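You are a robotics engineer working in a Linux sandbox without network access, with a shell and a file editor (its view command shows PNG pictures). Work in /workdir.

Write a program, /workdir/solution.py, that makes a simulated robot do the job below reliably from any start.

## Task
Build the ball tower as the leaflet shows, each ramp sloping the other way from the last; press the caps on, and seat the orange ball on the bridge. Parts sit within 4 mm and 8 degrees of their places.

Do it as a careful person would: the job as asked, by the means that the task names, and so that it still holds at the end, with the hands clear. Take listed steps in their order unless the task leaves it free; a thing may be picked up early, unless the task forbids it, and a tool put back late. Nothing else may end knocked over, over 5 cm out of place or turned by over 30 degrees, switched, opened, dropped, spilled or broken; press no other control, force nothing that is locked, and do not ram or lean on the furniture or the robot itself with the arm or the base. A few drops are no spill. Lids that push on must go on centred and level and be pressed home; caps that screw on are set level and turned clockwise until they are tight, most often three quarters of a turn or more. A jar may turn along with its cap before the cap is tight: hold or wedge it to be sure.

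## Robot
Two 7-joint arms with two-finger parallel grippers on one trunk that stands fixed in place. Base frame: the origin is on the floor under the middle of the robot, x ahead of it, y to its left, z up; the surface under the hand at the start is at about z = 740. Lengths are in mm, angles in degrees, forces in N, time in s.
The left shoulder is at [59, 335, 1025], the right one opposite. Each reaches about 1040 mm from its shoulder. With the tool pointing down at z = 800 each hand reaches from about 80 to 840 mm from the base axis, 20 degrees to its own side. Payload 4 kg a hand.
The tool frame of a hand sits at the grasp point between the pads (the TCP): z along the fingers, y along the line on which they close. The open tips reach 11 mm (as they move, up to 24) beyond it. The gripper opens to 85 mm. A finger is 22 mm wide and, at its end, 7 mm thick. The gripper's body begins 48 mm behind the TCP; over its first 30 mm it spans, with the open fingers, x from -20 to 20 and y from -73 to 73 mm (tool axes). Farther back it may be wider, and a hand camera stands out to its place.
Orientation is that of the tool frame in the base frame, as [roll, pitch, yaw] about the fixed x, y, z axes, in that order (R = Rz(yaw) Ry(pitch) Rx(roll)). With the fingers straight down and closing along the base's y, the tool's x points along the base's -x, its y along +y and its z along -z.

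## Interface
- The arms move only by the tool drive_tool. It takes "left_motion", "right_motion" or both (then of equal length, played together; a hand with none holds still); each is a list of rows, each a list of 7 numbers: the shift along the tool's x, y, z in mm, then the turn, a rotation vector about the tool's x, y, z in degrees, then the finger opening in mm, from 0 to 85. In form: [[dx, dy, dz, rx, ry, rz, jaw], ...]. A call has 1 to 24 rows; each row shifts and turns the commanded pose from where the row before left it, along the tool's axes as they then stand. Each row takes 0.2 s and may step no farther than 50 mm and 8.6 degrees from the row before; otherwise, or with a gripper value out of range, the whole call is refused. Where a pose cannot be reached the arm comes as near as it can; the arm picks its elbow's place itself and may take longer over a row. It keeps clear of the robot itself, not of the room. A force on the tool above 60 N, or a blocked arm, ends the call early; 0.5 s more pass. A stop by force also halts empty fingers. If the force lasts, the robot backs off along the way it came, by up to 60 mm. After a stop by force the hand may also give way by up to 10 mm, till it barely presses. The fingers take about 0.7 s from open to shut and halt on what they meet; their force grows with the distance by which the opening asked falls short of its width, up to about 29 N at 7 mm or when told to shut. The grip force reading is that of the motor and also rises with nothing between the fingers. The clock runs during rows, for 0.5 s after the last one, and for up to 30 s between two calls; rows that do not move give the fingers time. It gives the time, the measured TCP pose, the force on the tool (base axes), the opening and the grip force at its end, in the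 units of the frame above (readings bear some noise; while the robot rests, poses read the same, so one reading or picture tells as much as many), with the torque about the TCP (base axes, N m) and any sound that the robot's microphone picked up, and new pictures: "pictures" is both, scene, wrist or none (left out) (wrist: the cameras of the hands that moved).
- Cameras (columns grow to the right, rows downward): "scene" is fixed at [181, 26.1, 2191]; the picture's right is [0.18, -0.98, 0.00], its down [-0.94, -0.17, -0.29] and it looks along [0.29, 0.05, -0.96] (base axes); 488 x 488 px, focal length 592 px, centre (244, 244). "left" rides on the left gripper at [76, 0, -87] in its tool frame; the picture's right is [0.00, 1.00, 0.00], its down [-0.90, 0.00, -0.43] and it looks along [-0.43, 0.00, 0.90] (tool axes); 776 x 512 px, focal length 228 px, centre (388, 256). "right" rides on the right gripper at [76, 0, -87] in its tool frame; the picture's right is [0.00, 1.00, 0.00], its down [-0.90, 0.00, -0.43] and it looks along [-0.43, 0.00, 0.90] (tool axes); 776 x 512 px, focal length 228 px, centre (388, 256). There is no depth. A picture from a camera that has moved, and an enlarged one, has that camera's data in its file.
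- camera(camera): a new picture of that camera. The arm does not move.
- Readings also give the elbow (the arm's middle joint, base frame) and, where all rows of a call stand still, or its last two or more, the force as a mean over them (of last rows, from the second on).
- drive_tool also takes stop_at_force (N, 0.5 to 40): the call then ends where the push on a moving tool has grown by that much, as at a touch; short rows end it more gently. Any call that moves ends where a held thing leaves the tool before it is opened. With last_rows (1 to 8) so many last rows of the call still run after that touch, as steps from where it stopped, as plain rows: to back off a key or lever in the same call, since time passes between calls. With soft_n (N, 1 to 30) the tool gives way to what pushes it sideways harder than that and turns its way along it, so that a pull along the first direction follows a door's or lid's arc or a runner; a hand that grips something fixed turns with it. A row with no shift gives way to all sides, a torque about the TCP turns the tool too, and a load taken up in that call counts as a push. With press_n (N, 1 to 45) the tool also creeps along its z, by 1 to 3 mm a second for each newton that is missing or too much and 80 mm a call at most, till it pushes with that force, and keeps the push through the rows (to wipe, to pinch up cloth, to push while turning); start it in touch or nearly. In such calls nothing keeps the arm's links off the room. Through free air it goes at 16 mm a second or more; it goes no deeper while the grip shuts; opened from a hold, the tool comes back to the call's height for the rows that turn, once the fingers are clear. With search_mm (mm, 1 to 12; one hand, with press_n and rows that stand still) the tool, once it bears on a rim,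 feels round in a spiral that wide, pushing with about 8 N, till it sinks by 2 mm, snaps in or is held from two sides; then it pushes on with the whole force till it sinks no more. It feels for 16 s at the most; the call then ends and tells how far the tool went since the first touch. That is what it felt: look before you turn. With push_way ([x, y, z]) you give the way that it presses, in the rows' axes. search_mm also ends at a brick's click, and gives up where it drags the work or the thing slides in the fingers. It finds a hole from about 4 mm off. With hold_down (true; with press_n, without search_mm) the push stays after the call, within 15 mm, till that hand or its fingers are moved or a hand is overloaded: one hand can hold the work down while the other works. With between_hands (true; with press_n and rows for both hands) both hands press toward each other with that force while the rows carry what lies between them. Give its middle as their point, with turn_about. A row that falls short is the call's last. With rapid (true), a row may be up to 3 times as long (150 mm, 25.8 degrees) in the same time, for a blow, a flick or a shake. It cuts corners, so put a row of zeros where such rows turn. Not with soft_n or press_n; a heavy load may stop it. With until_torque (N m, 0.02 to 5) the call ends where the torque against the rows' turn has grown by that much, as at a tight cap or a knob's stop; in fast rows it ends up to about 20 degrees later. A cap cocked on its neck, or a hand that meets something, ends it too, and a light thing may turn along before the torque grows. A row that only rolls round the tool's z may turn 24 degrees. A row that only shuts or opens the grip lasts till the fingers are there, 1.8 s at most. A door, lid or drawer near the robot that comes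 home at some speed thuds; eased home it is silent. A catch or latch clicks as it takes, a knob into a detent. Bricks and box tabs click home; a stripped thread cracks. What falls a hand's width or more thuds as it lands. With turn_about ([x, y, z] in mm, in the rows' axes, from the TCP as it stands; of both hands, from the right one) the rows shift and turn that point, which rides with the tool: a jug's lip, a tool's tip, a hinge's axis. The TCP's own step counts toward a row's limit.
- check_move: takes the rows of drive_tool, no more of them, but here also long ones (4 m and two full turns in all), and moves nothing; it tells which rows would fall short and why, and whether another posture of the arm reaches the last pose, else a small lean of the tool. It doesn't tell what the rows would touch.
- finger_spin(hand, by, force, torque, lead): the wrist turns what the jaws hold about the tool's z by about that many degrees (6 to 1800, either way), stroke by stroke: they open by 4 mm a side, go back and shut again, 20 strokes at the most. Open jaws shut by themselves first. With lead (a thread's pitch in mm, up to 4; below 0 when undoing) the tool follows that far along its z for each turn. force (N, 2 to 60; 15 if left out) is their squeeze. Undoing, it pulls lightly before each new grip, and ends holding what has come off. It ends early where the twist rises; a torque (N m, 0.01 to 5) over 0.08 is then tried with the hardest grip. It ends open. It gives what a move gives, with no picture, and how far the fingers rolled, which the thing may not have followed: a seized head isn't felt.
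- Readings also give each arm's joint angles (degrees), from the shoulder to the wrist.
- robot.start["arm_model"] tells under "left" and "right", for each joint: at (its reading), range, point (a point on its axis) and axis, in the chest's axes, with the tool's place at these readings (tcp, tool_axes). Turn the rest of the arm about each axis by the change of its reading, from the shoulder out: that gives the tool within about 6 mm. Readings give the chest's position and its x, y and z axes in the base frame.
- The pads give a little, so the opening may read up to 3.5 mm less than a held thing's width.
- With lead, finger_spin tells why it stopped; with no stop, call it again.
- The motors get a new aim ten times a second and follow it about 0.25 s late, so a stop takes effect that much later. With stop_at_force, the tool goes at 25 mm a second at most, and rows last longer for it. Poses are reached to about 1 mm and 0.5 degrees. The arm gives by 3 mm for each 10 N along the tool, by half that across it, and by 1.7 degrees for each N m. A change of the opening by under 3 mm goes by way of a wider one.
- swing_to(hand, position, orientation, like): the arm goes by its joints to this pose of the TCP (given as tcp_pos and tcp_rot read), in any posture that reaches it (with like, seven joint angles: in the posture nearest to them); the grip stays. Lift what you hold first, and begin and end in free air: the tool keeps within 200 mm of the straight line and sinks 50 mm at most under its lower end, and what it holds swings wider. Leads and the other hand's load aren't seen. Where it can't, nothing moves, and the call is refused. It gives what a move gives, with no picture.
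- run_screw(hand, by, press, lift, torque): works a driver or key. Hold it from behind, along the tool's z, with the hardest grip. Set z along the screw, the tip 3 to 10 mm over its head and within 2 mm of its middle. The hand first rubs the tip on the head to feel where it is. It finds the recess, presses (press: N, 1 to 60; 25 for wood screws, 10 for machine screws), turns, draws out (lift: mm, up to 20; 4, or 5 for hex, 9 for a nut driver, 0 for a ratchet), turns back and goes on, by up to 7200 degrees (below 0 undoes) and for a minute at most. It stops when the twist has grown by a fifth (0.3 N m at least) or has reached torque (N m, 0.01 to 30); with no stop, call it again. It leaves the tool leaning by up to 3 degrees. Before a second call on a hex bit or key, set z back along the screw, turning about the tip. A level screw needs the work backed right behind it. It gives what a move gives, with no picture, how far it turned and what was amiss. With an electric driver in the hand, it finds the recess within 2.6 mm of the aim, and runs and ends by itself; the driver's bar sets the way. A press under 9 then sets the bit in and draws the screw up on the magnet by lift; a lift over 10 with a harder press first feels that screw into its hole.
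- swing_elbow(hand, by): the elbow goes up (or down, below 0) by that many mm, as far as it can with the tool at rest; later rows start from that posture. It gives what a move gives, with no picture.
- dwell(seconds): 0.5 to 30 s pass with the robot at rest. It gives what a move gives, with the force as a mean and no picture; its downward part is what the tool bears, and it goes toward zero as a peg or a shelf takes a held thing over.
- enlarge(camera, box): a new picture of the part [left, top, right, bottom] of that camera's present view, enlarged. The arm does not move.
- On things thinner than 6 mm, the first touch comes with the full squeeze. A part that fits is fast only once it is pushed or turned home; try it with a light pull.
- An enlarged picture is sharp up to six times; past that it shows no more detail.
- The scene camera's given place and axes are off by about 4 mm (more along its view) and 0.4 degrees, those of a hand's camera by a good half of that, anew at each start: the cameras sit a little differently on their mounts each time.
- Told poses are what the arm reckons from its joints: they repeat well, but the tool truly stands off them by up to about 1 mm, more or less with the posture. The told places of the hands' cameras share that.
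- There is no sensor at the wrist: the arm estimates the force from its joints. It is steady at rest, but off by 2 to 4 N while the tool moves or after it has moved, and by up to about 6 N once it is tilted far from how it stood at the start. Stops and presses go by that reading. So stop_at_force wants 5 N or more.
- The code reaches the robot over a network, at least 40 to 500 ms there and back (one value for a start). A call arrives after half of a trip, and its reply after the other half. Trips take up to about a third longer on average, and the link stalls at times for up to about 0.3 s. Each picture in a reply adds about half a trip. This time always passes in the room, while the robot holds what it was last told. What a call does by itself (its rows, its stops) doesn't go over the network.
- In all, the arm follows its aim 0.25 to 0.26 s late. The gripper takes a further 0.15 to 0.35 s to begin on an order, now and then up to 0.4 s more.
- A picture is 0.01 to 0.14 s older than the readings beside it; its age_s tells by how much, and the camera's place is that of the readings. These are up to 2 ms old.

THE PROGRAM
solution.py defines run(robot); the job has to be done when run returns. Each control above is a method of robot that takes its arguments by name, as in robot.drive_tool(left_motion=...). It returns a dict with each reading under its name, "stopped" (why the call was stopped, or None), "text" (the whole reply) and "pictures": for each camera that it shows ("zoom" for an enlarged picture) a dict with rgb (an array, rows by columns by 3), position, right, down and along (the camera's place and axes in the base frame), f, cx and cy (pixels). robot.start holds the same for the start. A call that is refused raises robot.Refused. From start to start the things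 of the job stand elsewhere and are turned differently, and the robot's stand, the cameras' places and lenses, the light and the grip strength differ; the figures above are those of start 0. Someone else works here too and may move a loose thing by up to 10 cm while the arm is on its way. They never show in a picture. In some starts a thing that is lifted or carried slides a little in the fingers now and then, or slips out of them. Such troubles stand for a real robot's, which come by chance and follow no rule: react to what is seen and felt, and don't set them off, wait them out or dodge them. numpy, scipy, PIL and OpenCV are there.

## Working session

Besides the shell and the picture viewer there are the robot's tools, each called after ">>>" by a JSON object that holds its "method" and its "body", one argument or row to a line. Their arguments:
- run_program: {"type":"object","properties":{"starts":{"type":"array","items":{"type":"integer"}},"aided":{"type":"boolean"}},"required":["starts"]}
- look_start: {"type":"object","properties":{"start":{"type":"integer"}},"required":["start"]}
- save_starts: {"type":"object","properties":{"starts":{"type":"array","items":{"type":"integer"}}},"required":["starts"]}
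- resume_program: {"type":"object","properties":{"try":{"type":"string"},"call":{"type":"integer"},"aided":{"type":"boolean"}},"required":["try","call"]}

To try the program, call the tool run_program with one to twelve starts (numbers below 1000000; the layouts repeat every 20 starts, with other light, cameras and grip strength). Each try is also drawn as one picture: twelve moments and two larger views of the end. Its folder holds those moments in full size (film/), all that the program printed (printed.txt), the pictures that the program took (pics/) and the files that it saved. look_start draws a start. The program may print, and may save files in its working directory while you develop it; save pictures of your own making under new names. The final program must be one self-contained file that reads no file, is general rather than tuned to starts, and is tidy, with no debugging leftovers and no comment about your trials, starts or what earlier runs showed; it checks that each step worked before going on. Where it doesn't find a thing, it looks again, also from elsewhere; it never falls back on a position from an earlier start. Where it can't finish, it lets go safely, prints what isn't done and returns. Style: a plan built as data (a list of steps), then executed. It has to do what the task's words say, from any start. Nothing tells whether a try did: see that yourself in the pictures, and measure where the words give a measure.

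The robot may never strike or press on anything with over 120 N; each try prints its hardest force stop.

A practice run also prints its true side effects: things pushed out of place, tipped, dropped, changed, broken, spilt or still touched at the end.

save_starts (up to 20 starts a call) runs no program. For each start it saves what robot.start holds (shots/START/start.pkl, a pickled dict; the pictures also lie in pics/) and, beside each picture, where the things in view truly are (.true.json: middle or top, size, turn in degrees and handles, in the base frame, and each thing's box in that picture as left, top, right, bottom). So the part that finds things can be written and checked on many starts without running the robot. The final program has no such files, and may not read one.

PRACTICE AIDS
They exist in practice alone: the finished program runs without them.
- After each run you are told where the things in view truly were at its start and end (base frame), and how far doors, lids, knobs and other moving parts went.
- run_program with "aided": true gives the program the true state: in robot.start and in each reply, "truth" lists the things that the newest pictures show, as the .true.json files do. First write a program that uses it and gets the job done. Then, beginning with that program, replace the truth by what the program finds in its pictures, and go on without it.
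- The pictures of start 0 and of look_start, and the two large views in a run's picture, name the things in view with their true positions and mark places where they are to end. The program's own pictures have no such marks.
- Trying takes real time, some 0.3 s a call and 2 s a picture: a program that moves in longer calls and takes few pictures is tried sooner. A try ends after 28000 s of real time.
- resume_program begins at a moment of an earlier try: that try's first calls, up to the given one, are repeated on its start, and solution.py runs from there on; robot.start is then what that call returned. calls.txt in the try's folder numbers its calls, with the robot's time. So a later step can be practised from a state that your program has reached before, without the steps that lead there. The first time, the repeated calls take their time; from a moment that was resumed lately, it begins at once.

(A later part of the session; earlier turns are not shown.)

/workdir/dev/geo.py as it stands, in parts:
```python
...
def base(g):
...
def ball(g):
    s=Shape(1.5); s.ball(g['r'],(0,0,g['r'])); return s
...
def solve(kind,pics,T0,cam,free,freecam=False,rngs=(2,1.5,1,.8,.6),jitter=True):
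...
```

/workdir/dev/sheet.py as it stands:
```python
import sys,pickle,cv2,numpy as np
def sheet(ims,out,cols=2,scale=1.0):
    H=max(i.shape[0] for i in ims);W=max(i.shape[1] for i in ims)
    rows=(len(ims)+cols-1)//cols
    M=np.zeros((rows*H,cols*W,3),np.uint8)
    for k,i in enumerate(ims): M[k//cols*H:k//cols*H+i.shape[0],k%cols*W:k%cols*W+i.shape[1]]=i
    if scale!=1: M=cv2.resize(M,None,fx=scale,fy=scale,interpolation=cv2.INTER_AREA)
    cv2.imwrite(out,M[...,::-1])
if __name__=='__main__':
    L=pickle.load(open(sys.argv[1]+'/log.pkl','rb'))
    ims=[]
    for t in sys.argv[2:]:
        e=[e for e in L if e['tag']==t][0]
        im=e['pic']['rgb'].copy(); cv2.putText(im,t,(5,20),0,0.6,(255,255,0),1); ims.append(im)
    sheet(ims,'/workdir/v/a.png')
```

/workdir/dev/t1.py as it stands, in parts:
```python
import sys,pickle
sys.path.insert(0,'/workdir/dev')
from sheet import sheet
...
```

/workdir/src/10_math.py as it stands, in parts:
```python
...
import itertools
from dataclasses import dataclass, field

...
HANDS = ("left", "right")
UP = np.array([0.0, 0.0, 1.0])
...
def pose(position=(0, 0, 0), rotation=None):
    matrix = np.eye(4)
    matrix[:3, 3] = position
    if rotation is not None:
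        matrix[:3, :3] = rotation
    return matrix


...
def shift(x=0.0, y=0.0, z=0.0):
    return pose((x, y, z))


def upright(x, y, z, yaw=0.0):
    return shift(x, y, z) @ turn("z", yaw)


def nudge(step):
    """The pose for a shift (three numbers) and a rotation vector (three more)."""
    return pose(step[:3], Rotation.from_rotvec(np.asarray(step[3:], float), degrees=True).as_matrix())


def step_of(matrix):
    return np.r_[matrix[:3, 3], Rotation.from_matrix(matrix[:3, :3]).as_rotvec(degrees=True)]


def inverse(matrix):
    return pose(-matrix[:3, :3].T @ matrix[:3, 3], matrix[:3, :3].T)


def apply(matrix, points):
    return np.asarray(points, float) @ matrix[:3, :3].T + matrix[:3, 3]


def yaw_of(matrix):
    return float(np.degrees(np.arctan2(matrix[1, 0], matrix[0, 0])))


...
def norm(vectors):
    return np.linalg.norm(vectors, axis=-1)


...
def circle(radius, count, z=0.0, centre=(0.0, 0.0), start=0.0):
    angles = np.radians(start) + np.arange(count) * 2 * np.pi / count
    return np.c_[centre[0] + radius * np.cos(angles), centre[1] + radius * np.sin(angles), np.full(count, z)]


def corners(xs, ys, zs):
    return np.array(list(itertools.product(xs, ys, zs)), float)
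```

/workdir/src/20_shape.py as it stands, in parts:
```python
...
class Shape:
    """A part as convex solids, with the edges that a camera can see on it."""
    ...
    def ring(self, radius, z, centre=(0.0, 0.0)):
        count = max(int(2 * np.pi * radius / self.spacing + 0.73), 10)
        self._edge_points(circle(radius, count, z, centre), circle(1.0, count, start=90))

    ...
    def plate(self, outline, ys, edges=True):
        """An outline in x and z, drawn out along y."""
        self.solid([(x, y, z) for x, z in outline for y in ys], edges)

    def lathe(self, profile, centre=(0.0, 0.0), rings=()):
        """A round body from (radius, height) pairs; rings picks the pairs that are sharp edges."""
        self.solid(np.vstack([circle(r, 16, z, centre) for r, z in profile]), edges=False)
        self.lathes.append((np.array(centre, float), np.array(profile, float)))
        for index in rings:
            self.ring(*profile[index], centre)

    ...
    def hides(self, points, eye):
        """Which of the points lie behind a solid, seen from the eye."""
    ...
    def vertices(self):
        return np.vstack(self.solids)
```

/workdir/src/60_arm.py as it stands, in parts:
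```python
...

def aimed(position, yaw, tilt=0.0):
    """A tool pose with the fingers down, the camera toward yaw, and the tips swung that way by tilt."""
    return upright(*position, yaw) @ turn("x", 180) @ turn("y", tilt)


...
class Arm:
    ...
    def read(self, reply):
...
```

View /workdir/v/a.png

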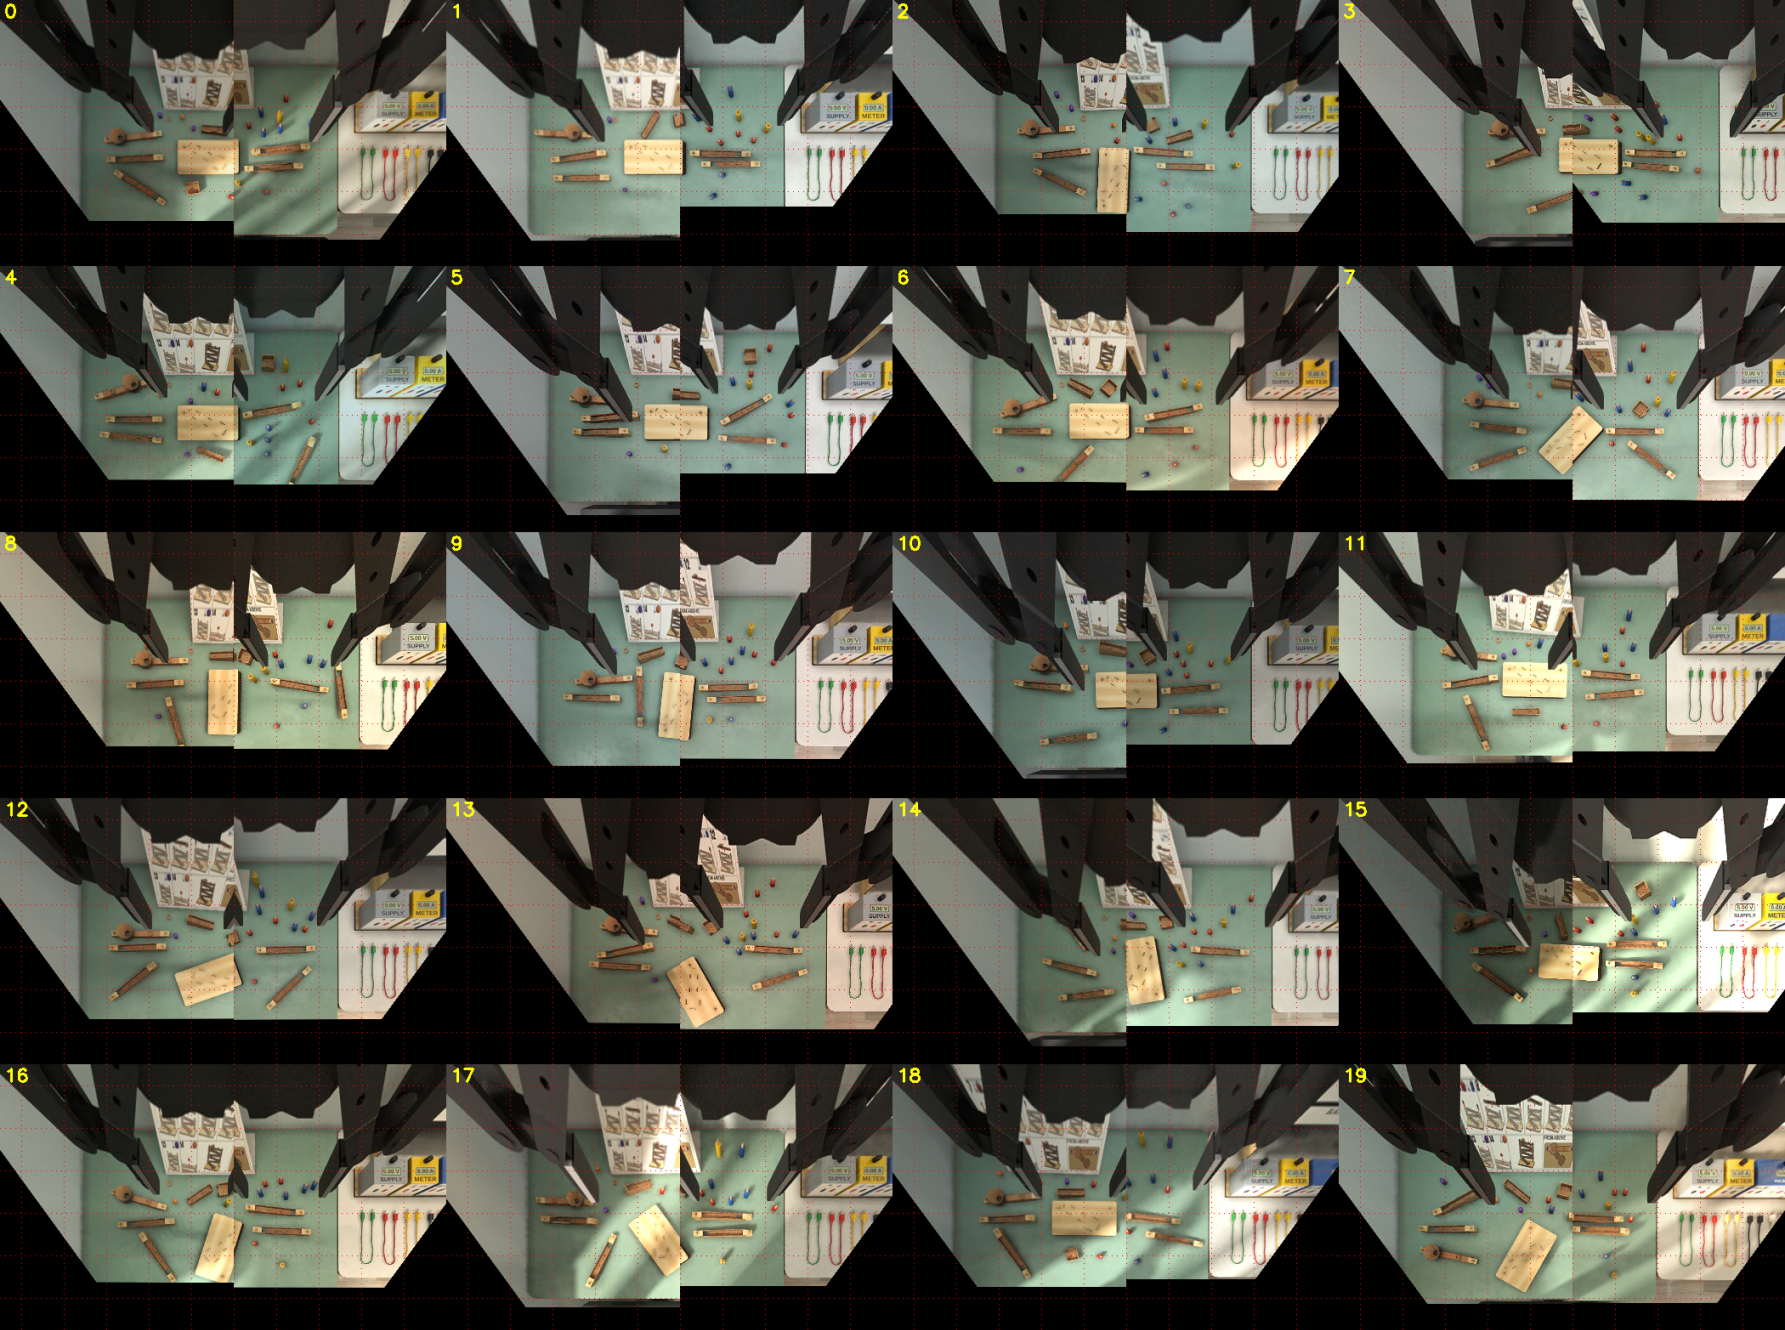

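```bash
cd /workdir; cat > src/30_parts.py <<'E'
# ---------------------------------------------------------------- the parts of the kit

PEG_SPAN, PEG_HEIGHT = 115.0, 10.0
PEG_ROW = upright(0, 45, 20)
GUIDES = upright(-13, 4.34, 20, -32)


def add_peg(shape, x, y, z):
    shape.lathe([(5, z), (5, z + 6.5), (3, z + PEG_HEIGHT)], (x, y), rings=(0, 2))


def add_arrow(shape, tail, head, floor, barb):
    """A printed arrow that points along -x on a floor given by two (x, z) points."""
    def on_floor(x, y):
        return x, y, np.interp(x, *zip(*floor)) + 0.15

    for edge in (-0.5, 0.5):
        shape.line(on_floor(tail, edge), on_floor(head + 2, edge))
        for side in (-1, 1):
            shape.line(on_floor(head + 1.4 * edge, 0), on_floor(head + barb[0] + 1.4 * edge, side * barb[1]))


def base_shape():
    shape = Shape(5.0)
    quarters = zip(((135, 67), (-135, 67), (-135, -67), (135, -67)), range(0, 360, 90))
    outline = np.vstack([circle(10, 16, 0, centre, start)[:5] for centre, start in quarters])
    shape.solid(np.vstack([outline, outline + 20 * UP]), edges=False)
    shape.line(*outline + 20 * UP, outline[0] + 20 * UP)
    for end in (-1, 1):
        add_peg(shape, *apply(PEG_ROW, (end * PEG_SPAN, 0, 0)))
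    ridges = [(x, side * y, 90 - side * 90, half) for x, y, half in ((-56.8, 16.55, 10), (3.2, 16.55, 10), (60.4, 30, 13))
              for side in (-1, 1)] + [(-92.9, 0, 90, 6), (89.95, 0, -90, 13)]
    for x, y, yaw, half in ridges:
        wedge = [(along, across, z) for along in (-half, half) for across, z in ((-1.5, 0), (1.5, 0), (1.5, 5), (-1.5, 2))]
        shape.solid(apply(GUIDES @ upright(x, y, 0, yaw), wedge))
    return shape


def add_end_blocks(shape, heights):
    for xs, x, height in zip(((-130, -90), (90, 130)), (-PEG_SPAN, PEG_SPAN), heights):
        shape.box(xs, (-11.5, 11.5), (0, height))
        add_peg(shape, x, 0, height)


def ramp_shape():
    shape = Shape(3.5)
    add_end_blocks(shape, (14, 28))
    top = [(-102, 14), (-66, 14), (92, 28), (102, 28)]
    for side in (-1, 1):
        ys = (11.5 * side, 14.5 * side)
        for a, b in zip(top, top[1:]):
            shape.plate([a, b, (b[0], b[1] - 14), (a[0], a[1] - 14)], ys, edges=False)
        for y, drop in ((ys[0], 0), (ys[1], 0), (ys[1], 14)):
            shape.line(*[(x, y, z - drop) for x, z in top])
        for x, z in (top[0], top[-1]):
            shape.line((x, ys[0], z), (x, ys[1], z), (x, ys[1], z - 14))
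    floor = [(-66, 3), (90, 18)]
    shape.plate(floor + [(90, 15), (-66, 0)], (-11.5, 11.5))
    for tail, head in ((52, 20.7), (0, -30)):
        add_arrow(shape, tail, head, floor, (8.2, 6.3))
    return shape


def bridge_shape():
    shape = Shape(3.5)
    add_end_blocks(shape, (14, 14))
    for side in (-1, 1):
        shape.box((-102, 102), (11.5 * side, 14.5 * side), (0, 14))
    shape.box((-45, 90), (-11.5, 11.5), (11, 14), edges=False)
    shape.lathe([(12.5, 14), (12.5, 17)], (45, 0), rings=(0, 1))
    shape.ring(6.6, 17, (45, 0))
    rims = [circle(radius, 10, z, (-58, 0)) for radius, z in ((34, 32.7), (36, 30), (12.7, 15.5))]
    for i in range(10):
        shape.solid([rim[j] for rim in rims for j in (i - 1, i)], edges=False)
    for rim in rims:
        shape.line(*rim, rim[0])
    return shape


def runout_shape():
    shape = Shape(3.0)
    for side in (-1, 1):
        shape.plate([(-61, 0), (-61, 16.8), (61, 28), (61, 0)], (11.5 * side, 14.5 * side))
    shape.box((58, 61), (-11.5, 11.5), (0, 28))
    floor = [(-61, 6), (58, 17.5)]
    shape.plate(floor + [(58, 0), (-61, 0)], (-11.5, 11.5))
    for tail, head in ((39, 8.1), (-14, -43.5)):
        add_arrow(shape, tail, head, floor, (8.6, 5.7))
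    return shape


def catch_shape():
    shape = Shape(2.5)
    shape.box((-28, 28), (-28, 28), (0, 4), edges=False)
    shape.box((25, 28), (-28, 28), (0, 18), edges=False)
    for side in (-1, 1):
        shape.box((-28, 28), (25 * side, 28 * side), (0, 18), edges=False)
        shape.box((-28, -25), (11.5 * side, 28 * side), (0, 18), edges=False)
    half = [(28, 28), (-28, 28), (-28, 11.5), (-25, 11.5), (-25, 25), (25, 25)]
    outline = half + [(x, -y) for x, y in half[::-1]]
    shape.line(*[(x, y, 18) for x, y in outline + outline[:1]])
    shape.line(*[(28 * x, 28 * y, 0) for x, y in ((1, 1), (-1, 1), (-1, -1), (1, -1), (1, 1))])
    shape.line((-28, -11.5, 4), (-28, 11.5, 4))
    for x, y in outline:
        shape.line((x, y, 4), (x, y, 18))
    for radius in (2.8, 12.2, 13.4):
        shape.ring(radius, 4.15)
    return shape


def pillar_shape(height):
    shape = Shape(1.5)
    shape.lathe([(11.5, 0), (11.5, height - 0.5), (11, height)], rings=(0, 1))
    add_peg(shape, 0, 0, height)
    return shape


def cap_shape():
    shape = Shape(1.5)
    shape.lathe([(10.5, 0), (10.5, 13), (9.1, 15.4), (7.1, 17.7), (4.7, 19.4), (1.9, 20.3)], rings=(0,))
    return shape


def ball_shape():
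    shape = Shape(1.5)
    shape.ball(9.4, (0, 0, 9.4))
    return shape


def slab(xs, ys, zs, radius=0.0):
    """An upright box as its middle and half sizes, widened by a radius in x and y."""
    spans = np.array([xs, ys, zs], float)
    return np.r_[spans.mean(1), np.ptp(spans, axis=1) / 2, radius]


def drum(x, y, zs, radius):
    return slab((x, x), (y, y), zs, radius)


def beam_bulk(heights, walls):
    ends = [(slab(xs, (-11.5, 11.5), (0, height)), drum(x, 0, (height, height + PEG_HEIGHT), 5))
            for xs, x, height in zip(((-130, -90), (90, 130)), (-PEG_SPAN, PEG_SPAN), heights)]
    return [*ends[0], *ends[1]] + [slab(xs, (-14.5, 14.5), (0, top)) for xs, top in walls]


@dataclass
class Kind:
    """A sort of part: how it looks, what room it takes, and where the fingers may hold it."""
    name: str
    shape: Shape
    bulk: list
    width: float = 0.0
    holds: tuple = ()    # (x along the part, height of the fingertips' lowest corner), best first
    colour: str = "wood"
    twins: tuple = (0,)  # turns after which the part looks much the same

    @property
    def round(self):
        return self.colour != "wood"

    @cached_property
    def height(self):
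        return self.shape.vertices[:, 2].max()

    @cached_property
    def middle(self):
        return np.array([0, 0, self.bulk[0][2]])

    @cached_property
    def radius(self):
        return norm(self.shape.vertices - self.middle).max()

    @cached_property
    def skin(self):
        """Points spread over the outside of the part's bulk."""
        points = []
        for box in self.bulk:
            spans = [np.linspace(c - h, c + h, int(np.ceil(h / 6)) + 1) for c, h in zip(box[:2], box[3:5])]
            rim = circle(box[6], 8 if box[6] else 1)
            points += [corner + rim for corner in corners(*spans, (box[2] - box[5], box[2] + box[5]))]
        return np.vstack(points)


def pillar(colour, height, holds):
    bulk = [drum(0, 0, (0, height), 11.5), drum(0, 0, (height, height + PEG_HEIGHT), 5)]
    return Kind(f"{colour} pillar", pillar_shape(height), bulk, 23, holds, colour)


BASE = Kind("base", base_shape(), [slab((-135, 135), (-67, 67), (0, 20), 10)]
            + [drum(x, 45, (20, 30), 5) for x in (-PEG_SPAN, PEG_SPAN)], twins=(0, 180))
CATCH = Kind("catch pad", catch_shape(), [slab((-28, 28), (-28, 28), (0, 18))], 56, ((0, 7.5),), twins=(0, 90, 180, 270))
RUNOUT = Kind("run-out", runout_shape(), [slab((-61, 61), (-14.5, 14.5), (0, 23)), slab((0, 61), (-14.5, 14.5), (0, 28))],
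              29, ((4, 8), (25, 12), (-20, 8)), twins=(0, 180))
RAMP = Kind("ramp", ramp_shape(), beam_bulk((14, 28), (((-102, -45), 16), ((-45, -15), 18.5), ((-15, 15), 21),
                                                      ((15, 50), 24.5), ((50, 102), 28))),
            29, ((5, 5), (5, 11), (30, 12), (-20, 7)), twins=(0, 180))
BRIDGE = Kind("bridge", bridge_shape(), beam_bulk((14, 14), (((-102, 102), 14),))
              + [drum(-58, 0, (14, 33), 36), drum(45, 0, (14, 17), 12.5)], 29, ((0, 3), (18, 3)), twins=(0, 180))
YELLOW = pillar("yellow", 38, ((0, 14), (0, 24)))
BLUE = pillar("blue", 30, ((0, 8), (0, 17)))
RED = pillar("red", 16, ((0, 3),))
CAP = Kind("cap", cap_shape(), [drum(0, 0, (0, 20.5), 10.5)], 21, ((0, 2.5),), "purple")
BALL = Kind("ball", ball_shape(), [drum(0, 0, (0, 18.8), 9.4)], 18.8, ((0, 4),), "orange")


@dataclass(eq=False)
class Part:
    kind: Kind
    pose: np.ndarray

    @property
    def middle(self):
        return apply(self.pose, self.kind.middle)


# ---------------------------------------------------------------- the gripper

MOUNT = pose((76, 0, -87), Rotation.from_matrix(np.c_[(0, 1, 0), (-.9025, 0, -.4308), (-.4308, 0, .9025)]).as_matrix())


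def fingertip(opening):
    """How far the fingertips reach beyond the tool's point."""
    return 11 + np.sqrt(57.15 ** 2 - (opening / 2 - 5) ** 2) - 43.1


def finger_solids(opening):
    """The fingers and the palm in the tool's frame, as the corners of convex solids."""
    y, z = opening / 2, fingertip(opening)
    outlines = [(11, [(y, z), (y + 7.3, z), (y + 7.3, z - 38), (y, z - 38)]),
                (8, [(y + 7, z - 3), (y + 13, z - 7), (y + 17, z - 38), (y + 7, z - 38)]),
                (15, [(y + 8, z - 38), (y + 31, z - 42), (70, -62), (70, -92), (y + 8, z - 55)]),
                (20, [(y + 1, z - 38), (y + 16, z - 38), (24, -82), (3, -76)])]
    solids = [np.array([(x, side * across, along) for x in (-half, half) for across, along in outline])
              for half, outline in outlines for side in (-1, 1)]
    return solids + [np.vstack([circle(38, 12, -84), corners((-20, 20), (-22, 22), (-68,))])]


@cache
def gripper_skin(opening):
    """Points over the outside of the gripper, each with the room that it needs."""
    points = []
    for index, solid in enumerate(finger_solids(opening)[:8]):
        for a, b in itertools.combinations(solid, 2):
            line = np.linspace(a, b, int(norm(b - a) / (7 if index < 4 else 22)) + 2)
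            points.append(np.c_[line, np.full(len(line), 0 if index < 4 else 3)])
    for centre, room in (((0, 0, -110), 50), ((0, 0, -165), 55), ((0, 0, -220), 50), ((0, 0, -265), 50),
                         ((50, 0, -115), 28), ((82, 0, -105), 32), ((-50, 0, -112), 28), ((-80, 0, -100), 32),
                         ((62, 25, -175), 38), ((62, -25, -175), 38)):
        points.append([(*centre, room)])
    points = np.vstack(points)
    return points[np.unique(np.round(points / 4), axis=0, return_index=True)[1]]


E
cat > src/40_fit.py <<'E'
# ---------------------------------------------------------------- pictures and edge fitting

WHOLE_VIEW = (172, 8, 604, 293)
DIRECTIONS = 12


class Picture:
    """One picture of a hand camera, with the gripper masked out."""

    def __init__(self, data, mount, opening):
        axes = Rotation.from_matrix(np.transpose([data["right"], data["down"], data["along"]])).as_matrix()
        self.tool = pose(data["position"], axes) @ inverse(MOUNT)
        self.camera = self.tool @ mount
        self.focal, self.centre = data["f"], np.array([data["cx"], data["cy"]]) - 0.5
        self.rgb = np.asarray(data["rgb"])[..., :3]
        self.size = np.array(self.rgb.shape[1::-1])
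        self.logs = np.log(cv2.GaussianBlur(self.rgb.astype(np.float32), (0, 0), 0.8) + 8)
        fingers = self.silhouette([apply(self.tool, solid) for solid in finger_solids(opening)])
        self.clear = ~grown(fingers, self.focal / 130)

    def project(self, points):
        """The pixels of points, and the pixels per mm there (0 behind the camera)."""
        local = apply(inverse(self.camera), points)
        scale = self.focal / local[..., 2].clip(5)
        return self.centre + local[..., :2] * scale[..., None], scale * (local[..., 2] > 5)

    def on_level(self, pixels, z):
        """Where the rays through pixels meet a level plane."""
        slopes = (np.asarray(pixels, float) - self.centre) / self.focal
        rays = np.concatenate([slopes, np.ones_like(slopes[..., :1])], -1) @ self.camera[:3, :3].T
        return self.camera[:3, 3] + rays * (z - self.camera[2, 3]) / rays[..., 2:].clip(max=-0.05)

    def shows(self, points):
        pixels, scale = self.project(points)
        inside = (scale > 0) & np.all((pixels > 3) & (pixels < self.size - 4), axis=-1)
        column, row = np.moveaxis(np.rint(pixels).clip(0, self.size - 1).astype(int), -1, 0)
        return inside & self.clear[row, column]

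    def silhouette(self, solids):
        mask = np.zeros(self.rgb.shape[:2], np.uint8)
        for solid in solids:
            cv2.fillConvexPoly(mask, cv2.convexHull(np.int32(self.project(solid)[0].clip(-3e4, 3e4))), 1)
        return mask > 0

    @cached_property
    def channels(self):
        """Brightness and colour, weighted so that a change of colour counts for more than a shadow."""
        brightness = self.logs.mean(2, keepdims=True)
        return np.dstack([brightness, 1.3 * (self.logs - brightness)])

    @cached_property
    def gradients(self):
        """The strength and the direction of the change at each pixel."""
        dx, dy = (cv2.Sobel(self.channels, cv2.CV_32F, *order, scale=1 / 8) for order in ((1, 0), (0, 1)))
        xx, yy, xy = ((a * b).sum(2) for a, b in ((dx, dx), (dy, dy), (dx, dy)))
        return np.sqrt((xx + yy + np.hypot(xx - yy, 2 * xy)) / 2), np.arctan2(2 * xy, xx - yy) / 2

    @cached_property
    def grain(self):
        return float(np.median(self.gradients[0][self.clear])) + 0.002

    @cached_property
    def edge_distance(self):
        """For each direction, how far each pixel is from an edge that runs that way."""
        strength, angle = self.gradients
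        rows, columns = np.indices(strength.shape, np.float32)
        ridge = strength > 2.5 * self.grain
        for sign in (-1, 1):
            ridge &= strength >= cv2.remap(strength, columns + sign * np.cos(angle), rows + sign * np.sin(angle),
                                           cv2.INTER_LINEAR)
        maps = []
        for direction in np.arange(DIRECTIONS) * np.pi / DIRECTIONS:
            edges = ridge & (np.abs(np.sin(angle - direction)) < 0.3)
            maps.append(cv2.distanceTransform(np.uint8(~edges), cv2.DIST_L2, 3).clip(max=60) * 4)
        return np.uint8(maps)


def grown(mask, pixels):
    return cv2.distanceTransform(np.uint8(~mask), cv2.DIST_L2, 3) <= pixels


class Outline:
    """The edges of some parts as one picture should show them."""

    def __init__(self, picture, parts, others):
        self.picture = picture
        eye = picture.camera[:3, 3]
        points, tangents = [], []
        for part in parts:
            along, way = part.kind.shape.edges(apply(inverse(part.pose), eye))
            points.append(apply(part.pose, along))
            tangents.append(way @ part.pose[:3, :3].T)
        points, tangents = np.vstack(points), np.vstack(tangents)
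        seen = picture.shows(points)
        for part in [*parts, *others]:
            rays = points - eye
            behind = seen & (norm(np.cross(rays, part.middle - eye)) < part.kind.radius * norm(rays))
            back = inverse(part.pose)
            seen[behind] = ~part.kind.shape.hides(apply(back, points[behind]), apply(back, eye))
        self.points = points[seen]
        self.pixels, self.scale = picture.project(self.points)
        along = picture.project(self.points + 0.1 * tangents[seen])[0] - self.pixels
        self.along = along / norm(along).clip(1e-9)[:, None]
        self.normals = self.along[:, ::-1] * (1, -1)
        self.directions = np.rint(np.arctan2(*self.normals.T[::-1]) * DIRECTIONS / np.pi).astype(int) % DIRECTIONS

    def rates(self, frame):
        """How the pixels move as the parts are shifted and turned along each axis of a frame."""
        back = inverse(frame)
        return np.stack([self.picture.project(apply(frame @ nudge(0.01 * unit) @ back, self.points))[0] - self.pixels
                         for unit in np.eye(6)]) / 0.01

    def gaps(self, pixels):
        """How many pixels each point is from an edge of its own direction."""
        places = np.rint(pixels).clip(0, self.picture.size - 1).astype(int)
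        return self.picture.edge_distance[self.directions, places[..., 1], places[..., 0]] / 4

    def offsets(self, reach):
        """How many pixels along its normal each point's edge lies, and how far that can be trusted."""
        steps = np.arange(-reach - 1, reach + 1.1, 0.5)
        lines = self.pixels[:, None] + steps[:, None] * self.normals[:, None]
        profiles = sum(cv2.remap(self.picture.channels, np.float32(lines + aside * self.along[:, None]), None,
                                 cv2.INTER_LINEAR, borderMode=cv2.BORDER_REPLICATE) for aside in range(-2, 3)) / 5
        strength = norm(profiles[:, 2:] - profiles[:, :-2])
        before, here, after = strength[:, :-2], strength[:, 1:-1], strength[:, 2:]
        trust = (here / self.picture.grain - 1.2).clip(0, 5) / 5 * ((here >= before) & (here > after))
        best = np.arange(len(here)), (trust * np.exp(-(steps[2:-2] / reach) ** 2)).argmax(1)
        bend = (before - 2 * here + after)[best].clip(max=-1e-9)
        return steps[2:-2][best[1]] + (0.25 * (before - after)[best] / bend).clip(-0.5, 0.5), trust[best]


def outlines(pictures, parts, others):
    return [outline for outline in (Outline(picture, parts, others) for picture in pictures) if len(outline.points) > 9]


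def match(pictures, parts, others=()):
    """The share of the parts' edges that the pictures show where they should be."""
    gaps = [outline.gaps(outline.pixels) for outline in outlines(pictures, parts, others)]
    return float(np.mean(np.concatenate(gaps) < 1.5)) if gaps else 0.0


def search(views, frame, spread):
    """The shift and turn, within a spread, that lays outlines best on their pictures' edges."""
    random = np.random.default_rng(0)
    rates = [view.rates(frame) for view in views]
    reach = max(np.sqrt(np.mean((rate * spread[:, None, None]) ** 2) * 12) for rate in rates)
    steps, scatter = random.uniform(-1, 1, (1500, 6)) * spread, spread / 6
    steps[0] = 0
    for tolerance in np.geomspace(max(reach / 5, 2.0), 1.5, 5):
        hits = [1 / (1 + (view.gaps(view.pixels + np.tensordot(steps, rate, 1)) / tolerance) ** 2)
                for view, rate in zip(views, rates)]
        scores = np.hstack(hits).mean(1) - 0.01 * norm(steps / spread.clip(1e-6)) ** 2
        best = steps[np.argsort(-scores)[:20]]
        steps = np.vstack([best, np.repeat(best, 25, 0) + random.normal(size=(500, 6)) * scatter])
        scatter = scatter / 2
    return best[0]


def robust_step(rates, offsets, trust, spread, so_far):
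    """A least-squares step that ignores stray edges and keeps to about the spread."""
    step = np.zeros(len(spread))
    for tolerance in (2.0, 1.4, 1.0, 0.8, 0.7, 0.7):
        weights = trust / (1 + ((offsets - rates @ step) / tolerance) ** 2) ** 2 / 1.5 ** 2
        stiffness = (2 / spread.clip(1e-3)) ** 2
        step = np.linalg.solve(rates.T * weights @ rates + np.diag(stiffness),
                               rates.T * weights @ offsets - stiffness * so_far)
    return step


def fit(pictures, parts, spread, others=(), frame=None):
    """Copies of the parts, moved as one to where the pictures show them, and how well they match.

    The spread tells how far they may be off along and about the axes of the frame.
    """
    frame = parts[0].pose if frame is None else frame
    spread, total = np.array(spread, float), np.zeros(6)

    def moved():
        return [Part(part.kind, frame @ nudge(total) @ inverse(frame) @ part.pose) for part in parts]

    for reach in (None, 3, 2, 2):
        views = outlines(pictures, moved(), others)
        if not views:
            return moved(), 0.0
        if reach is None:
            total = search(views, frame, spread)
            continue
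        rates = np.hstack([(view.rates(frame @ nudge(total)) * view.normals).sum(2) for view in views]).T
        offsets, trust = np.hstack([view.offsets(reach) for view in views])
        total = total + robust_step(rates, offsets, trust, spread, total)
    return moved(), match(pictures, moved(), others)


def calibrated(pictures, base):
    """The camera's true place on the hand, from pictures of the base taken from several sides."""
    spread = np.array([4, 4, 4, 0.5, 0.5, 0.5, 10, 10, 0.6, 0, 0, 3] + [0.4, 0.4, 0.2] * len(pictures))
    seen = [fit([picture], [base], (7, 7, 4, 0.3, 0.3, 1.5))[0] for picture in pictures]
    views = [Outline(picture, parts, ()) for picture, parts in zip(pictures, seen)]
    found = [view.offsets(2) for view in views]

    def misfit(guess):
        errors = []
        for view, parts, (offsets, trust), wobble in zip(views, seen, found, guess[12:].reshape(-1, 3)):
            view.picture.camera = shift(*wobble) @ view.picture.tool @ MOUNT @ nudge(guess[:6])
            points = apply(base.pose @ nudge(guess[6:12]) @ inverse(parts[0].pose), view.points)
            moved = ((view.picture.project(points)[0] - view.pixels) * view.normals).sum(1)
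            errors.append((moved - offsets) * np.sqrt(trust))
        return np.concatenate(errors + [2 * guess / spread.clip(1e-3)])

    result = least_squares(misfit, np.zeros(len(spread)), loss="soft_l1", x_scale=spread.clip(1e-3))
    return MOUNT @ nudge(result.x[:6]), base.pose @ nudge(result.x[6:12]), float(np.median(np.abs(result.fun)))


E
sed -i 's/^from dataclasses import dataclass, field/from dataclasses import dataclass\nfrom functools import cache, cached_property/' src/10_math.py
cat > dev/lib.py <<'E'
import sys,pickle,glob,time
sys.path.insert(0,'/workdir/dev')
from sheet import sheet
for f in sorted(glob.glob('/workdir/src/*.py')): exec(compile(open(f).read(),f,'exec'))
np.set_printoptions(precision=2,suppress=True,linewidth=200)
def draw(pic,parts,others=(),mask=True):
    im=pic.rgb.copy()
    if mask:
        e=cv2.morphologyEx(np.uint8(pic.clear),cv2.MORPH_GRADIENT,np.ones((2,2)))>0; im[e]=(255,0,255)
    if parts:
        o=Outline(pic,parts,others); g=o.gaps(o.pixels)
        for p,d in zip(o.pixels,g): cv2.circle(im,tuple(int(round(x*16)) for x in p),14,(0,255,255) if d<1.5 else (255,0,0),-1,cv2.LINE_AA,4)
    return im
def label(im,t): cv2.putText(im,t,(5,20),0,0.6,(255,255,0),1,cv2.LINE_AA); return im
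def load(run): return pickle.load(open(glob.glob(f'/workdir/runs/{run}*/log.pkl')[0],'rb'))
E
cat > dev/t2.py <<'E'
exec(open('/workdir/dev/lib.py').read())
for run in ('008_start20','008_start23'):
  L=load(run)
  b=[t for e in L for t in e['truth'] if t['name']=='tower base'][0]
  for h in HANDS:
    pics=[Picture(e['pic'],MOUNT,85) for e in L if e['tag']=='calib' and e['hand']==h]
    t=time.time(); m,B,r=calibrated(pics,Part(BASE,upright(*b['centre'][:2],740,b['yaw'])))
    print(run,h,step_of(inverse(MOUNT)@m),B[:3,3],yaw_of(B),r,time.time()-t,[round(match([p],[Part(BASE,B)]),2) for p in pics],pics[0].grain)
ims=[draw(p,[Part(BASE,B)]) for p in pics[:2]]
L={e['tag']:e for e in load('005')}
m=MOUNT@nudge([-.5,1.5,-2,-.05,-.25,-.32])
for t,w in(('Lw85',85),('Lw45',45),('Lf60',60),('Lf23',23)): ims.append(draw(Picture(L[t]['pic'],m,w),[]))
sheet(ims,'/workdir/v/a.png')
E
mv src/60_arm.py /tmp/60_arm.py; python3 dev/t2.py; mv /tmp/60_arm.py src/
```

```text
008_start20 left [ 0.24  1.11  0.68 -0.08 -0.14 -0.15] [556.94 115.26 740.15] -89.86347048506245 0.17089090800239648 0.7020111083984375 [0.93, 0.95, 0.96, 0.92] 0.0066621570363640786
008_start20 right [-1.99 -0.39  0.46  0.07 -0.08  0.05] [556.96 115.44 740.03] -89.96450751244414 0.20140528541693503 0.7699658870697021 [0.92, 0.93, 0.95, 0.89] 0.006367872606962919
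008_start23 left [-2.48 -0.2   3.21 -0.11 -0.07 -0.08] [556.52 -85.08 740.15] -89.94312001745182 0.14969706890534673 0.7136316299438477 [0.92, 0.95, 0.93, 0.91] 0.010572421967983246
008_start23 right [ 2.89 -0.52 -3.74 -0.02  0.2   0.04] [556.17 -84.74 739.91] -89.83288527199198 0.22110663628342914 0.6533772945404053 [0.91, 0.93, 0.95, 0.88] 0.009230955176055431
```

View /workdir/v/a.png

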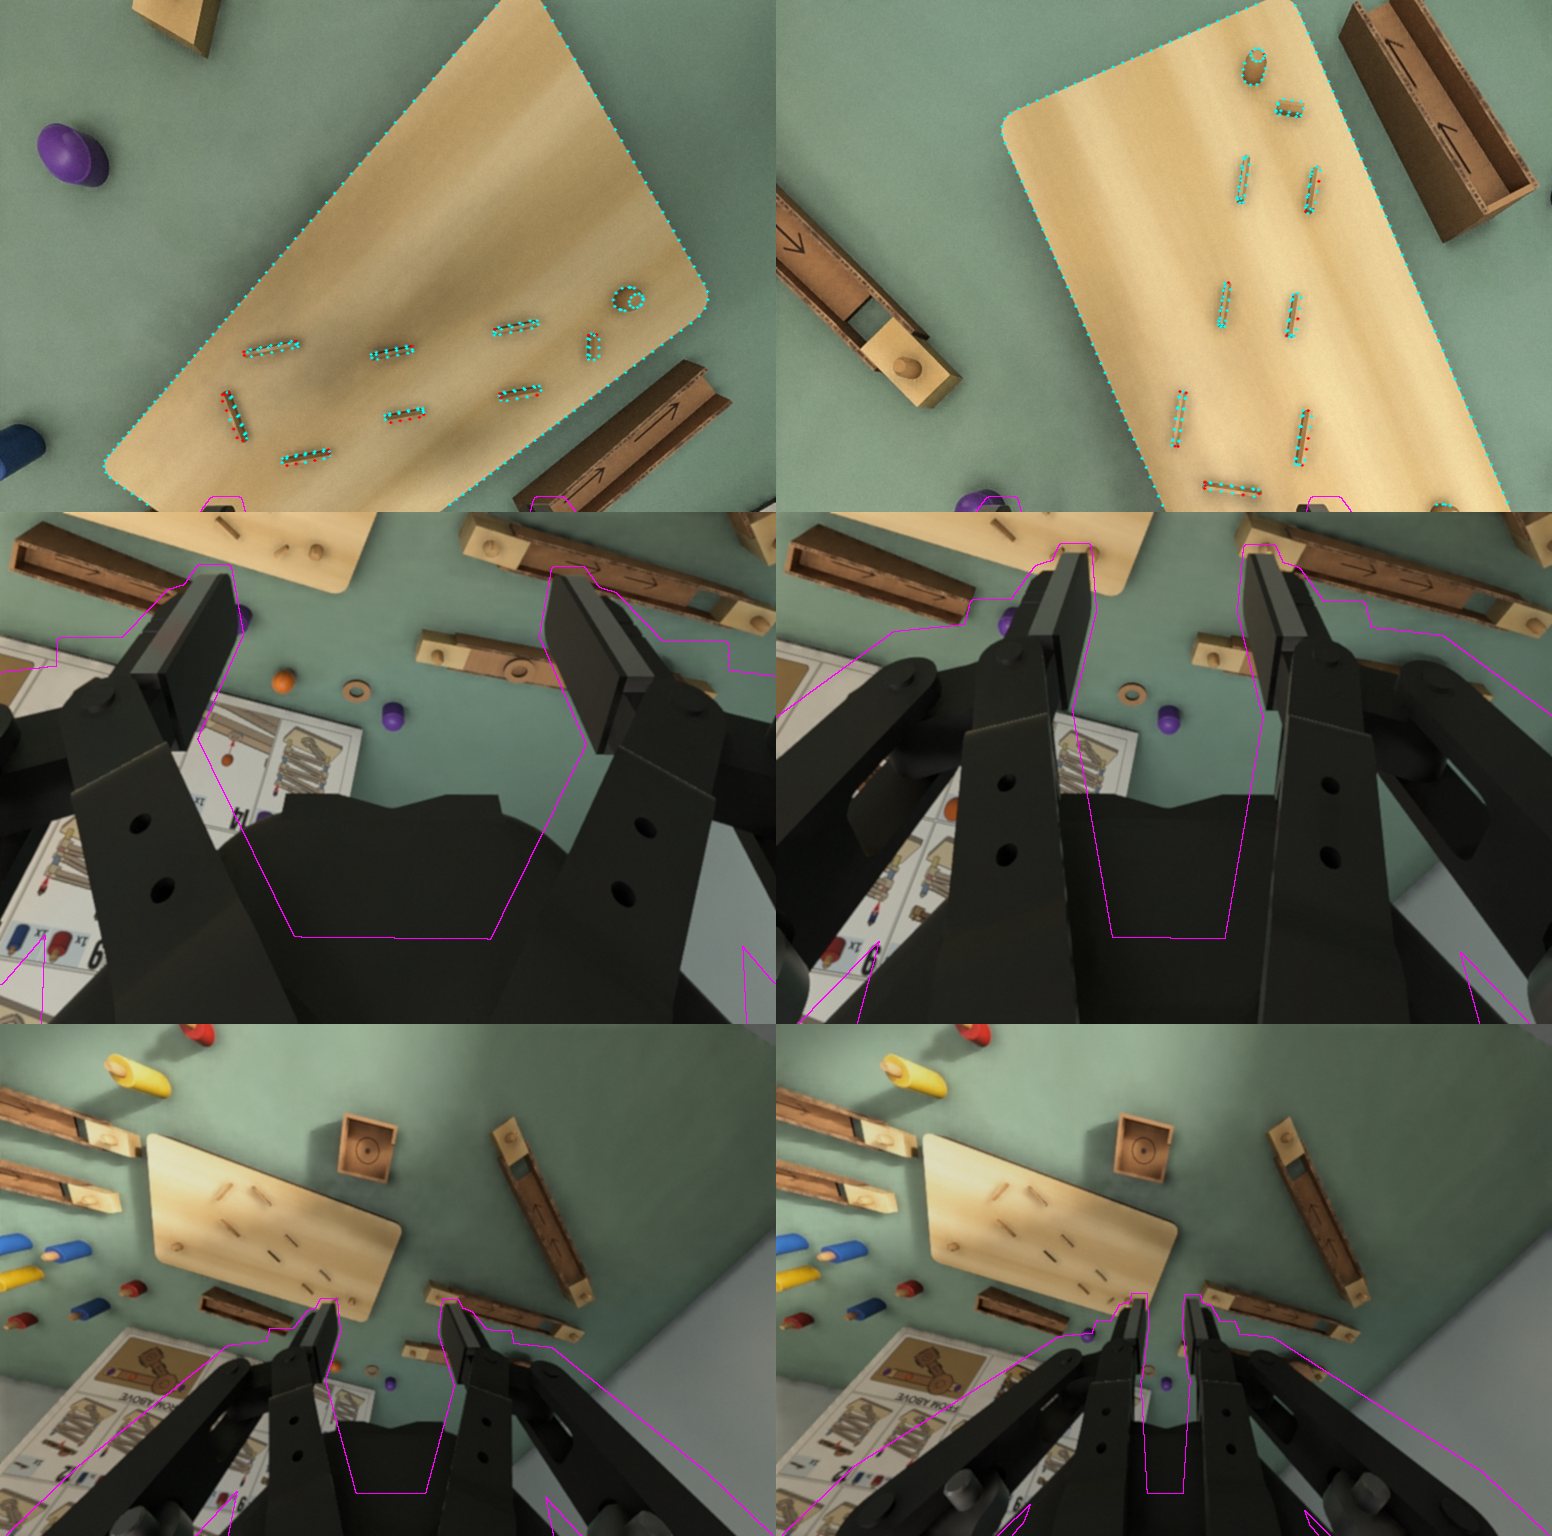

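```bash
cd /workdir; python3 - <<'E'
import re
s=open('src/30_parts.py').read()
s=s.replace("np.vstack([circle(38, 12, -84), corners((-20, 20), (-22, 22), (-68,))])","np.vstack([circle(40, 12, -90), circle(40, 12, -67), corners((-32, 32), (-15, 15), (-60,))])")
s=s.replace("(15, [(y + 8, z - 38), (y + 31, z - 42), (70, -62), (70, -92), (y + 8, z - 55)])","(11, [(y + 8, z - 40), (y + 30, z - 42), (70, -62), (70, -92), (y + 8, z - 55)])")
open('src/30_parts.py','w').write(s)
E
cat > dev/t3.py <<'E'
exec(open('/workdir/dev/lib.py').read())
import json
D={}
for k in range(20):
    s=pickle.load(open(f'/workdir/shots/{k}/start.pkl','rb'))
    for h in HANDS:
        p=Picture(s['pictures'][h],MOUNT,85); ch=p.logs[...,[0,2]]-p.logs[...,[1]]
        G=corners(np.arange(330,750,10),np.arange(-350,480,10),[740]); ok=p.shows(G); uv=np.rint(p.project(G[ok])[0]).astype(int)
        c=ch[uv[:,1],uv[:,0]]; c=c[c[:,0]<np.percentile(c[:,0],70)]; t=np.median(c,0); D.setdefault('table',[]).append(t)
        D.setdefault('table lo',[]).append(np.percentile(c,2,0)-t);D.setdefault('table hi',[]).append(np.percentile(c,98,0)-t)
        def add(n,P):
            P=np.array(P,float)
            if p.shows(P[None])[0]:
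                u=np.rint(p.project(P)[0]).astype(int); D.setdefault(n,[]).append(ch[u[1],u[0]]-t)
        if h=='left': add('wall',[600,880,740])
        else: add('side',[330,-760,740])
        for o in json.load(open(f'/workdir/shots/{k}/pics/000_{h}.true.json'))['things']:
            c=np.array(o['centre']); T=upright(*c[:2],740,o['yaw'])
            if 'pillar' in o['name']:
                d=(p.camera[:3,3]-c)*[1,1,0]
                if norm(d)>200: add(o['name'],c+d/norm(d)*11-[0,0,5])
            if 'base' in o['name']: add('base',apply(T,[0,-50,20]));add('base',apply(T,[100,0,20]))
            if 'ramp' in o['name']: add('ramp',apply(T,[10,0,14]))
for n,v in D.items():
    v=np.array(v); print(n,len(v),'a',np.percentile(v[:,0],[0,5,50,95,100]),'b',np.percentile(v[:,1],[0,5,50,95,100]))
E
python3 dev/t3.py
```

```text
table 40 a [-0.25 -0.2  -0.14 -0.07 -0.06] b [-0.21 -0.2  -0.15 -0.09 -0.07]
table lo 40 a [-0.08 -0.07 -0.03 -0.02 -0.02] b [-0.19 -0.13 -0.05 -0.02 -0.02]
table hi 40 a [0.02 0.02 0.1  0.24 0.29] b [0.02 0.02 0.03 0.09 0.2 ]
wall 8 a [0.05 0.06 0.1  0.11 0.12] b [0.07 0.07 0.08 0.12 0.12]
base 79 a [0.11 0.2  0.3  0.32 0.34] b [-0.27 -0.23 -0.19 -0.14  0.04]
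yellow pillar 64 a [0.11 0.29 0.34 0.38 0.4 ] b [-1.5  -1.24 -1.05 -0.85 -0.54]
ramp 132 a [0.34 0.4  0.45 0.47 0.49] b [-0.27 -0.25 -0.21 -0.18 -0.13]
blue pillar 121 a [-0.45 -0.41 -0.31 -0.24  0.34] b [-0.34  0.47  0.55  0.62  0.65]
red pillar 87 a [0.21 0.54 1.02 1.24 1.33] b [-0.17 -0.13 -0.06 -0.01  0.04]
side 12 a [0.06 0.09 0.18 0.19 0.19] b [0.05 0.06 0.07 0.14 0.19]
```

>>> {"method": "save_starts", "body": {
  "starts": [100,101,102,103,104,105,106,107,108,109,110,111,112,113,114,115,116,117,118,119]
}}

```text
shots/100: start.pkl, pics/000_scene.true.json, pics/000_right.true.json, pics/000_left.true.json
shots/101: start.pkl, pics/000_scene.true.json, pics/000_right.true.json, pics/000_left.true.json
shots/102: start.pkl, pics/000_scene.true.json, pics/000_right.true.json, pics/000_left.true.json
shots/103: start.pkl, pics/000_scene.true.json, pics/000_right.true.json, pics/000_left.true.json
shots/104: start.pkl, pics/000_scene.true.json, pics/000_right.true.json, pics/000_left.true.json
shots/105: start.pkl, pics/000_scene.true.json, pics/000_right.true.json, pics/000_left.true.json
shots/106: start.pkl, pics/000_scene.true.json, pics/000_right.true.json, pics/000_left.true.json
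shots/107: start.pkl, pics/000_scene.true.json, pics/000_right.true.json, pics/000_left.true.json
shots/108: start.pkl, pics/000_scene.true.json, pics/000_right.true.json, pics/000_left.true.json
shots/109: start.pkl, pics/000_scene.true.json, pics/000_right.true.json, pics/000_left.true.json
shots/110: start.pkl, pics/000_scene.true.json, pics/000_right.true.json, pics/000_left.true.json
shots/111: start.pkl, pics/000_scene.true.json, pics/000_right.true.json, pics/000_left.true.json
shots/112: start.pkl, pics/000_scene.true.json, pics/000_right.true.json, pics/000_left.true.json
shots/113: start.pkl, pics/000_scene.true.json, pics/000_right.true.json, pics/000_left.true.json
shots/114: start.pkl, pics/000_scene.true.json, pics/000_right.true.json, pics/000_left.true.json
shots/115: start.pkl, pics/000_scene.true.json, pics/000_right.true.json, pics/000_left.true.json
shots/116: start.pkl, pics/000_scene.true.json, pics/000_right.true.json, pics/000_left.true.json
shots/117: start.pkl, pics/000_scene.true.json, pics/000_right.true.json, pics/000_left.true.json
shots/118: start.pkl, pics/000_scene.true.json, pics/000_right.true.json, pics/000_left.true.json
shots/119: start.pkl, pics/000_scene.true.json, pics/000_right.true.json, pics/000_left.true.json
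```

>>> {"method": "save_starts", "body": {
  "starts": [120,121,122,123,124,125,126,127,128,129,130,131,132,133,134,135,136,137,138,139]
}}

```text
shots/120: start.pkl, pics/000_scene.true.json, pics/000_right.true.json, pics/000_left.true.json
shots/121: start.pkl, pics/000_scene.true.json, pics/000_right.true.json, pics/000_left.true.json
shots/122: start.pkl, pics/000_scene.true.json, pics/000_right.true.json, pics/000_left.true.json
shots/123: start.pkl, pics/000_scene.true.json, pics/000_right.true.json, pics/000_left.true.json
shots/124: start.pkl, pics/000_scene.true.json, pics/000_right.true.json, pics/000_left.true.json
shots/125: start.pkl, pics/000_scene.true.json, pics/000_right.true.json, pics/000_left.true.json
shots/126: start.pkl, pics/000_scene.true.json, pics/000_right.true.json, pics/000_left.true.json
shots/127: start.pkl, pics/000_scene.true.json, pics/000_right.true.json, pics/000_left.true.json
shots/128: start.pkl, pics/000_scene.true.json, pics/000_right.true.json, pics/000_left.true.json
shots/129: start.pkl, pics/000_scene.true.json, pics/000_right.true.json, pics/000_left.true.json
shots/130: start.pkl, pics/000_scene.true.json, pics/000_right.true.json, pics/000_left.true.json
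shots/131: start.pkl, pics/000_scene.true.json, pics/000_right.true.json, pics/000_left.true.json
shots/132: start.pkl, pics/000_scene.true.json, pics/000_right.true.json, pics/000_left.true.json
shots/133: start.pkl, pics/000_scene.true.json, pics/000_right.true.json, pics/000_left.true.json
shots/134: start.pkl, pics/000_scene.true.json, pics/000_right.true.json, pics/000_left.true.json
shots/135: start.pkl, pics/000_scene.true.json, pics/000_right.true.json, pics/000_left.true.json
shots/136: start.pkl, pics/000_scene.true.json, pics/000_right.true.json, pics/000_left.true.json
shots/137: start.pkl, pics/000_scene.true.json, pics/000_right.true.json, pics/000_left.true.json
shots/138: start.pkl, pics/000_scene.true.json, pics/000_right.true.json, pics/000_left.true.json
shots/139: start.pkl, pics/000_scene.true.json, pics/000_right.true.json, pics/000_left.true.json
```

```bash
cd /workdir; cat > dev/t4.py <<'E'
exec(open('/workdir/dev/lib.py').read())
def sampled(picture,image,points):
    return cv2.remap(image,np.float32(picture.project(points)[0]),None,cv2.INTER_LINEAR)
def level_grid(xs,ys,z): return corners(xs,ys,[z]).reshape(len(xs),len(ys),3)
def table_tint(p):
    G=level_grid(np.arange(330,750,8),np.arange(-350,480,8),740)
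    c=sampled(p,p.logs[...,[0,2]]-p.logs[...,[1]],G)[p.shows(G)]
    return np.median(c[c[:,0]<np.percentile(c[:,0],60)],0)
def edge(p,t,G):
    c=sampled(p,p.logs[...,[0,2]]-p.logs[...,[1]],G)-t
    grey=np.minimum(c[...,0],c[...,1]+0.1).clip(0,0.1)-0.05
    seen=p.shows(G)
    prof=(grey*seen).sum(0)/seen.sum(0).clip(1)
    return np.argmin(np.cumsum(prof)),prof
import matplotlib; matplotlib.use('Agg'); import matplotlib.pyplot as plt
fig,ax=plt.subplots(2,1,figsize=(14,9))
for k0 in range(20):
  row=[]
  for k in (k0,k0+100,k0+120):
    s=pickle.load(open(f'/workdir/shots/{k}/start.pkl','rb')); e=[]
    for h,sg in (('left',1),('right',-1)):
        p=Picture(s['pictures'][h],MOUNT,85); t=table_tint(p)
        ys=sg*np.arange(250,1000,4.)
        i,prof=edge(p,t,level_grid(np.arange(260,700,8),ys,740)); e.append(ys[i]); ax[int(sg<0)].plot(abs(ys)-abs(ys[i]),prof,lw=.5)
    xs=np.arange(700,1200,4.); i,_=edge(p,t,level_grid(xs,np.arange(e[1]+30,e[0]-900,8),740).swapaxes(0,1))
    row.append('%4d %4d w%4d far %4d'%(e[0],e[1],e[0]-e[1],xs[i]))
  print(k0,' | '.join(row))
plt.savefig('/workdir/v/a.png')
E
python3 dev/t4.py 2>&1 | tail -22
```

```text
Traceback (most recent call last):
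  File "/workdir/dev/t4.py", line 15, in <module>
    import matplotlib; matplotlib.use('Agg'); import matplotlib.pyplot as plt
    ^^^^^^^^^^^^^^^^^
ModuleNotFoundError: No module named 'matplotlib'
```

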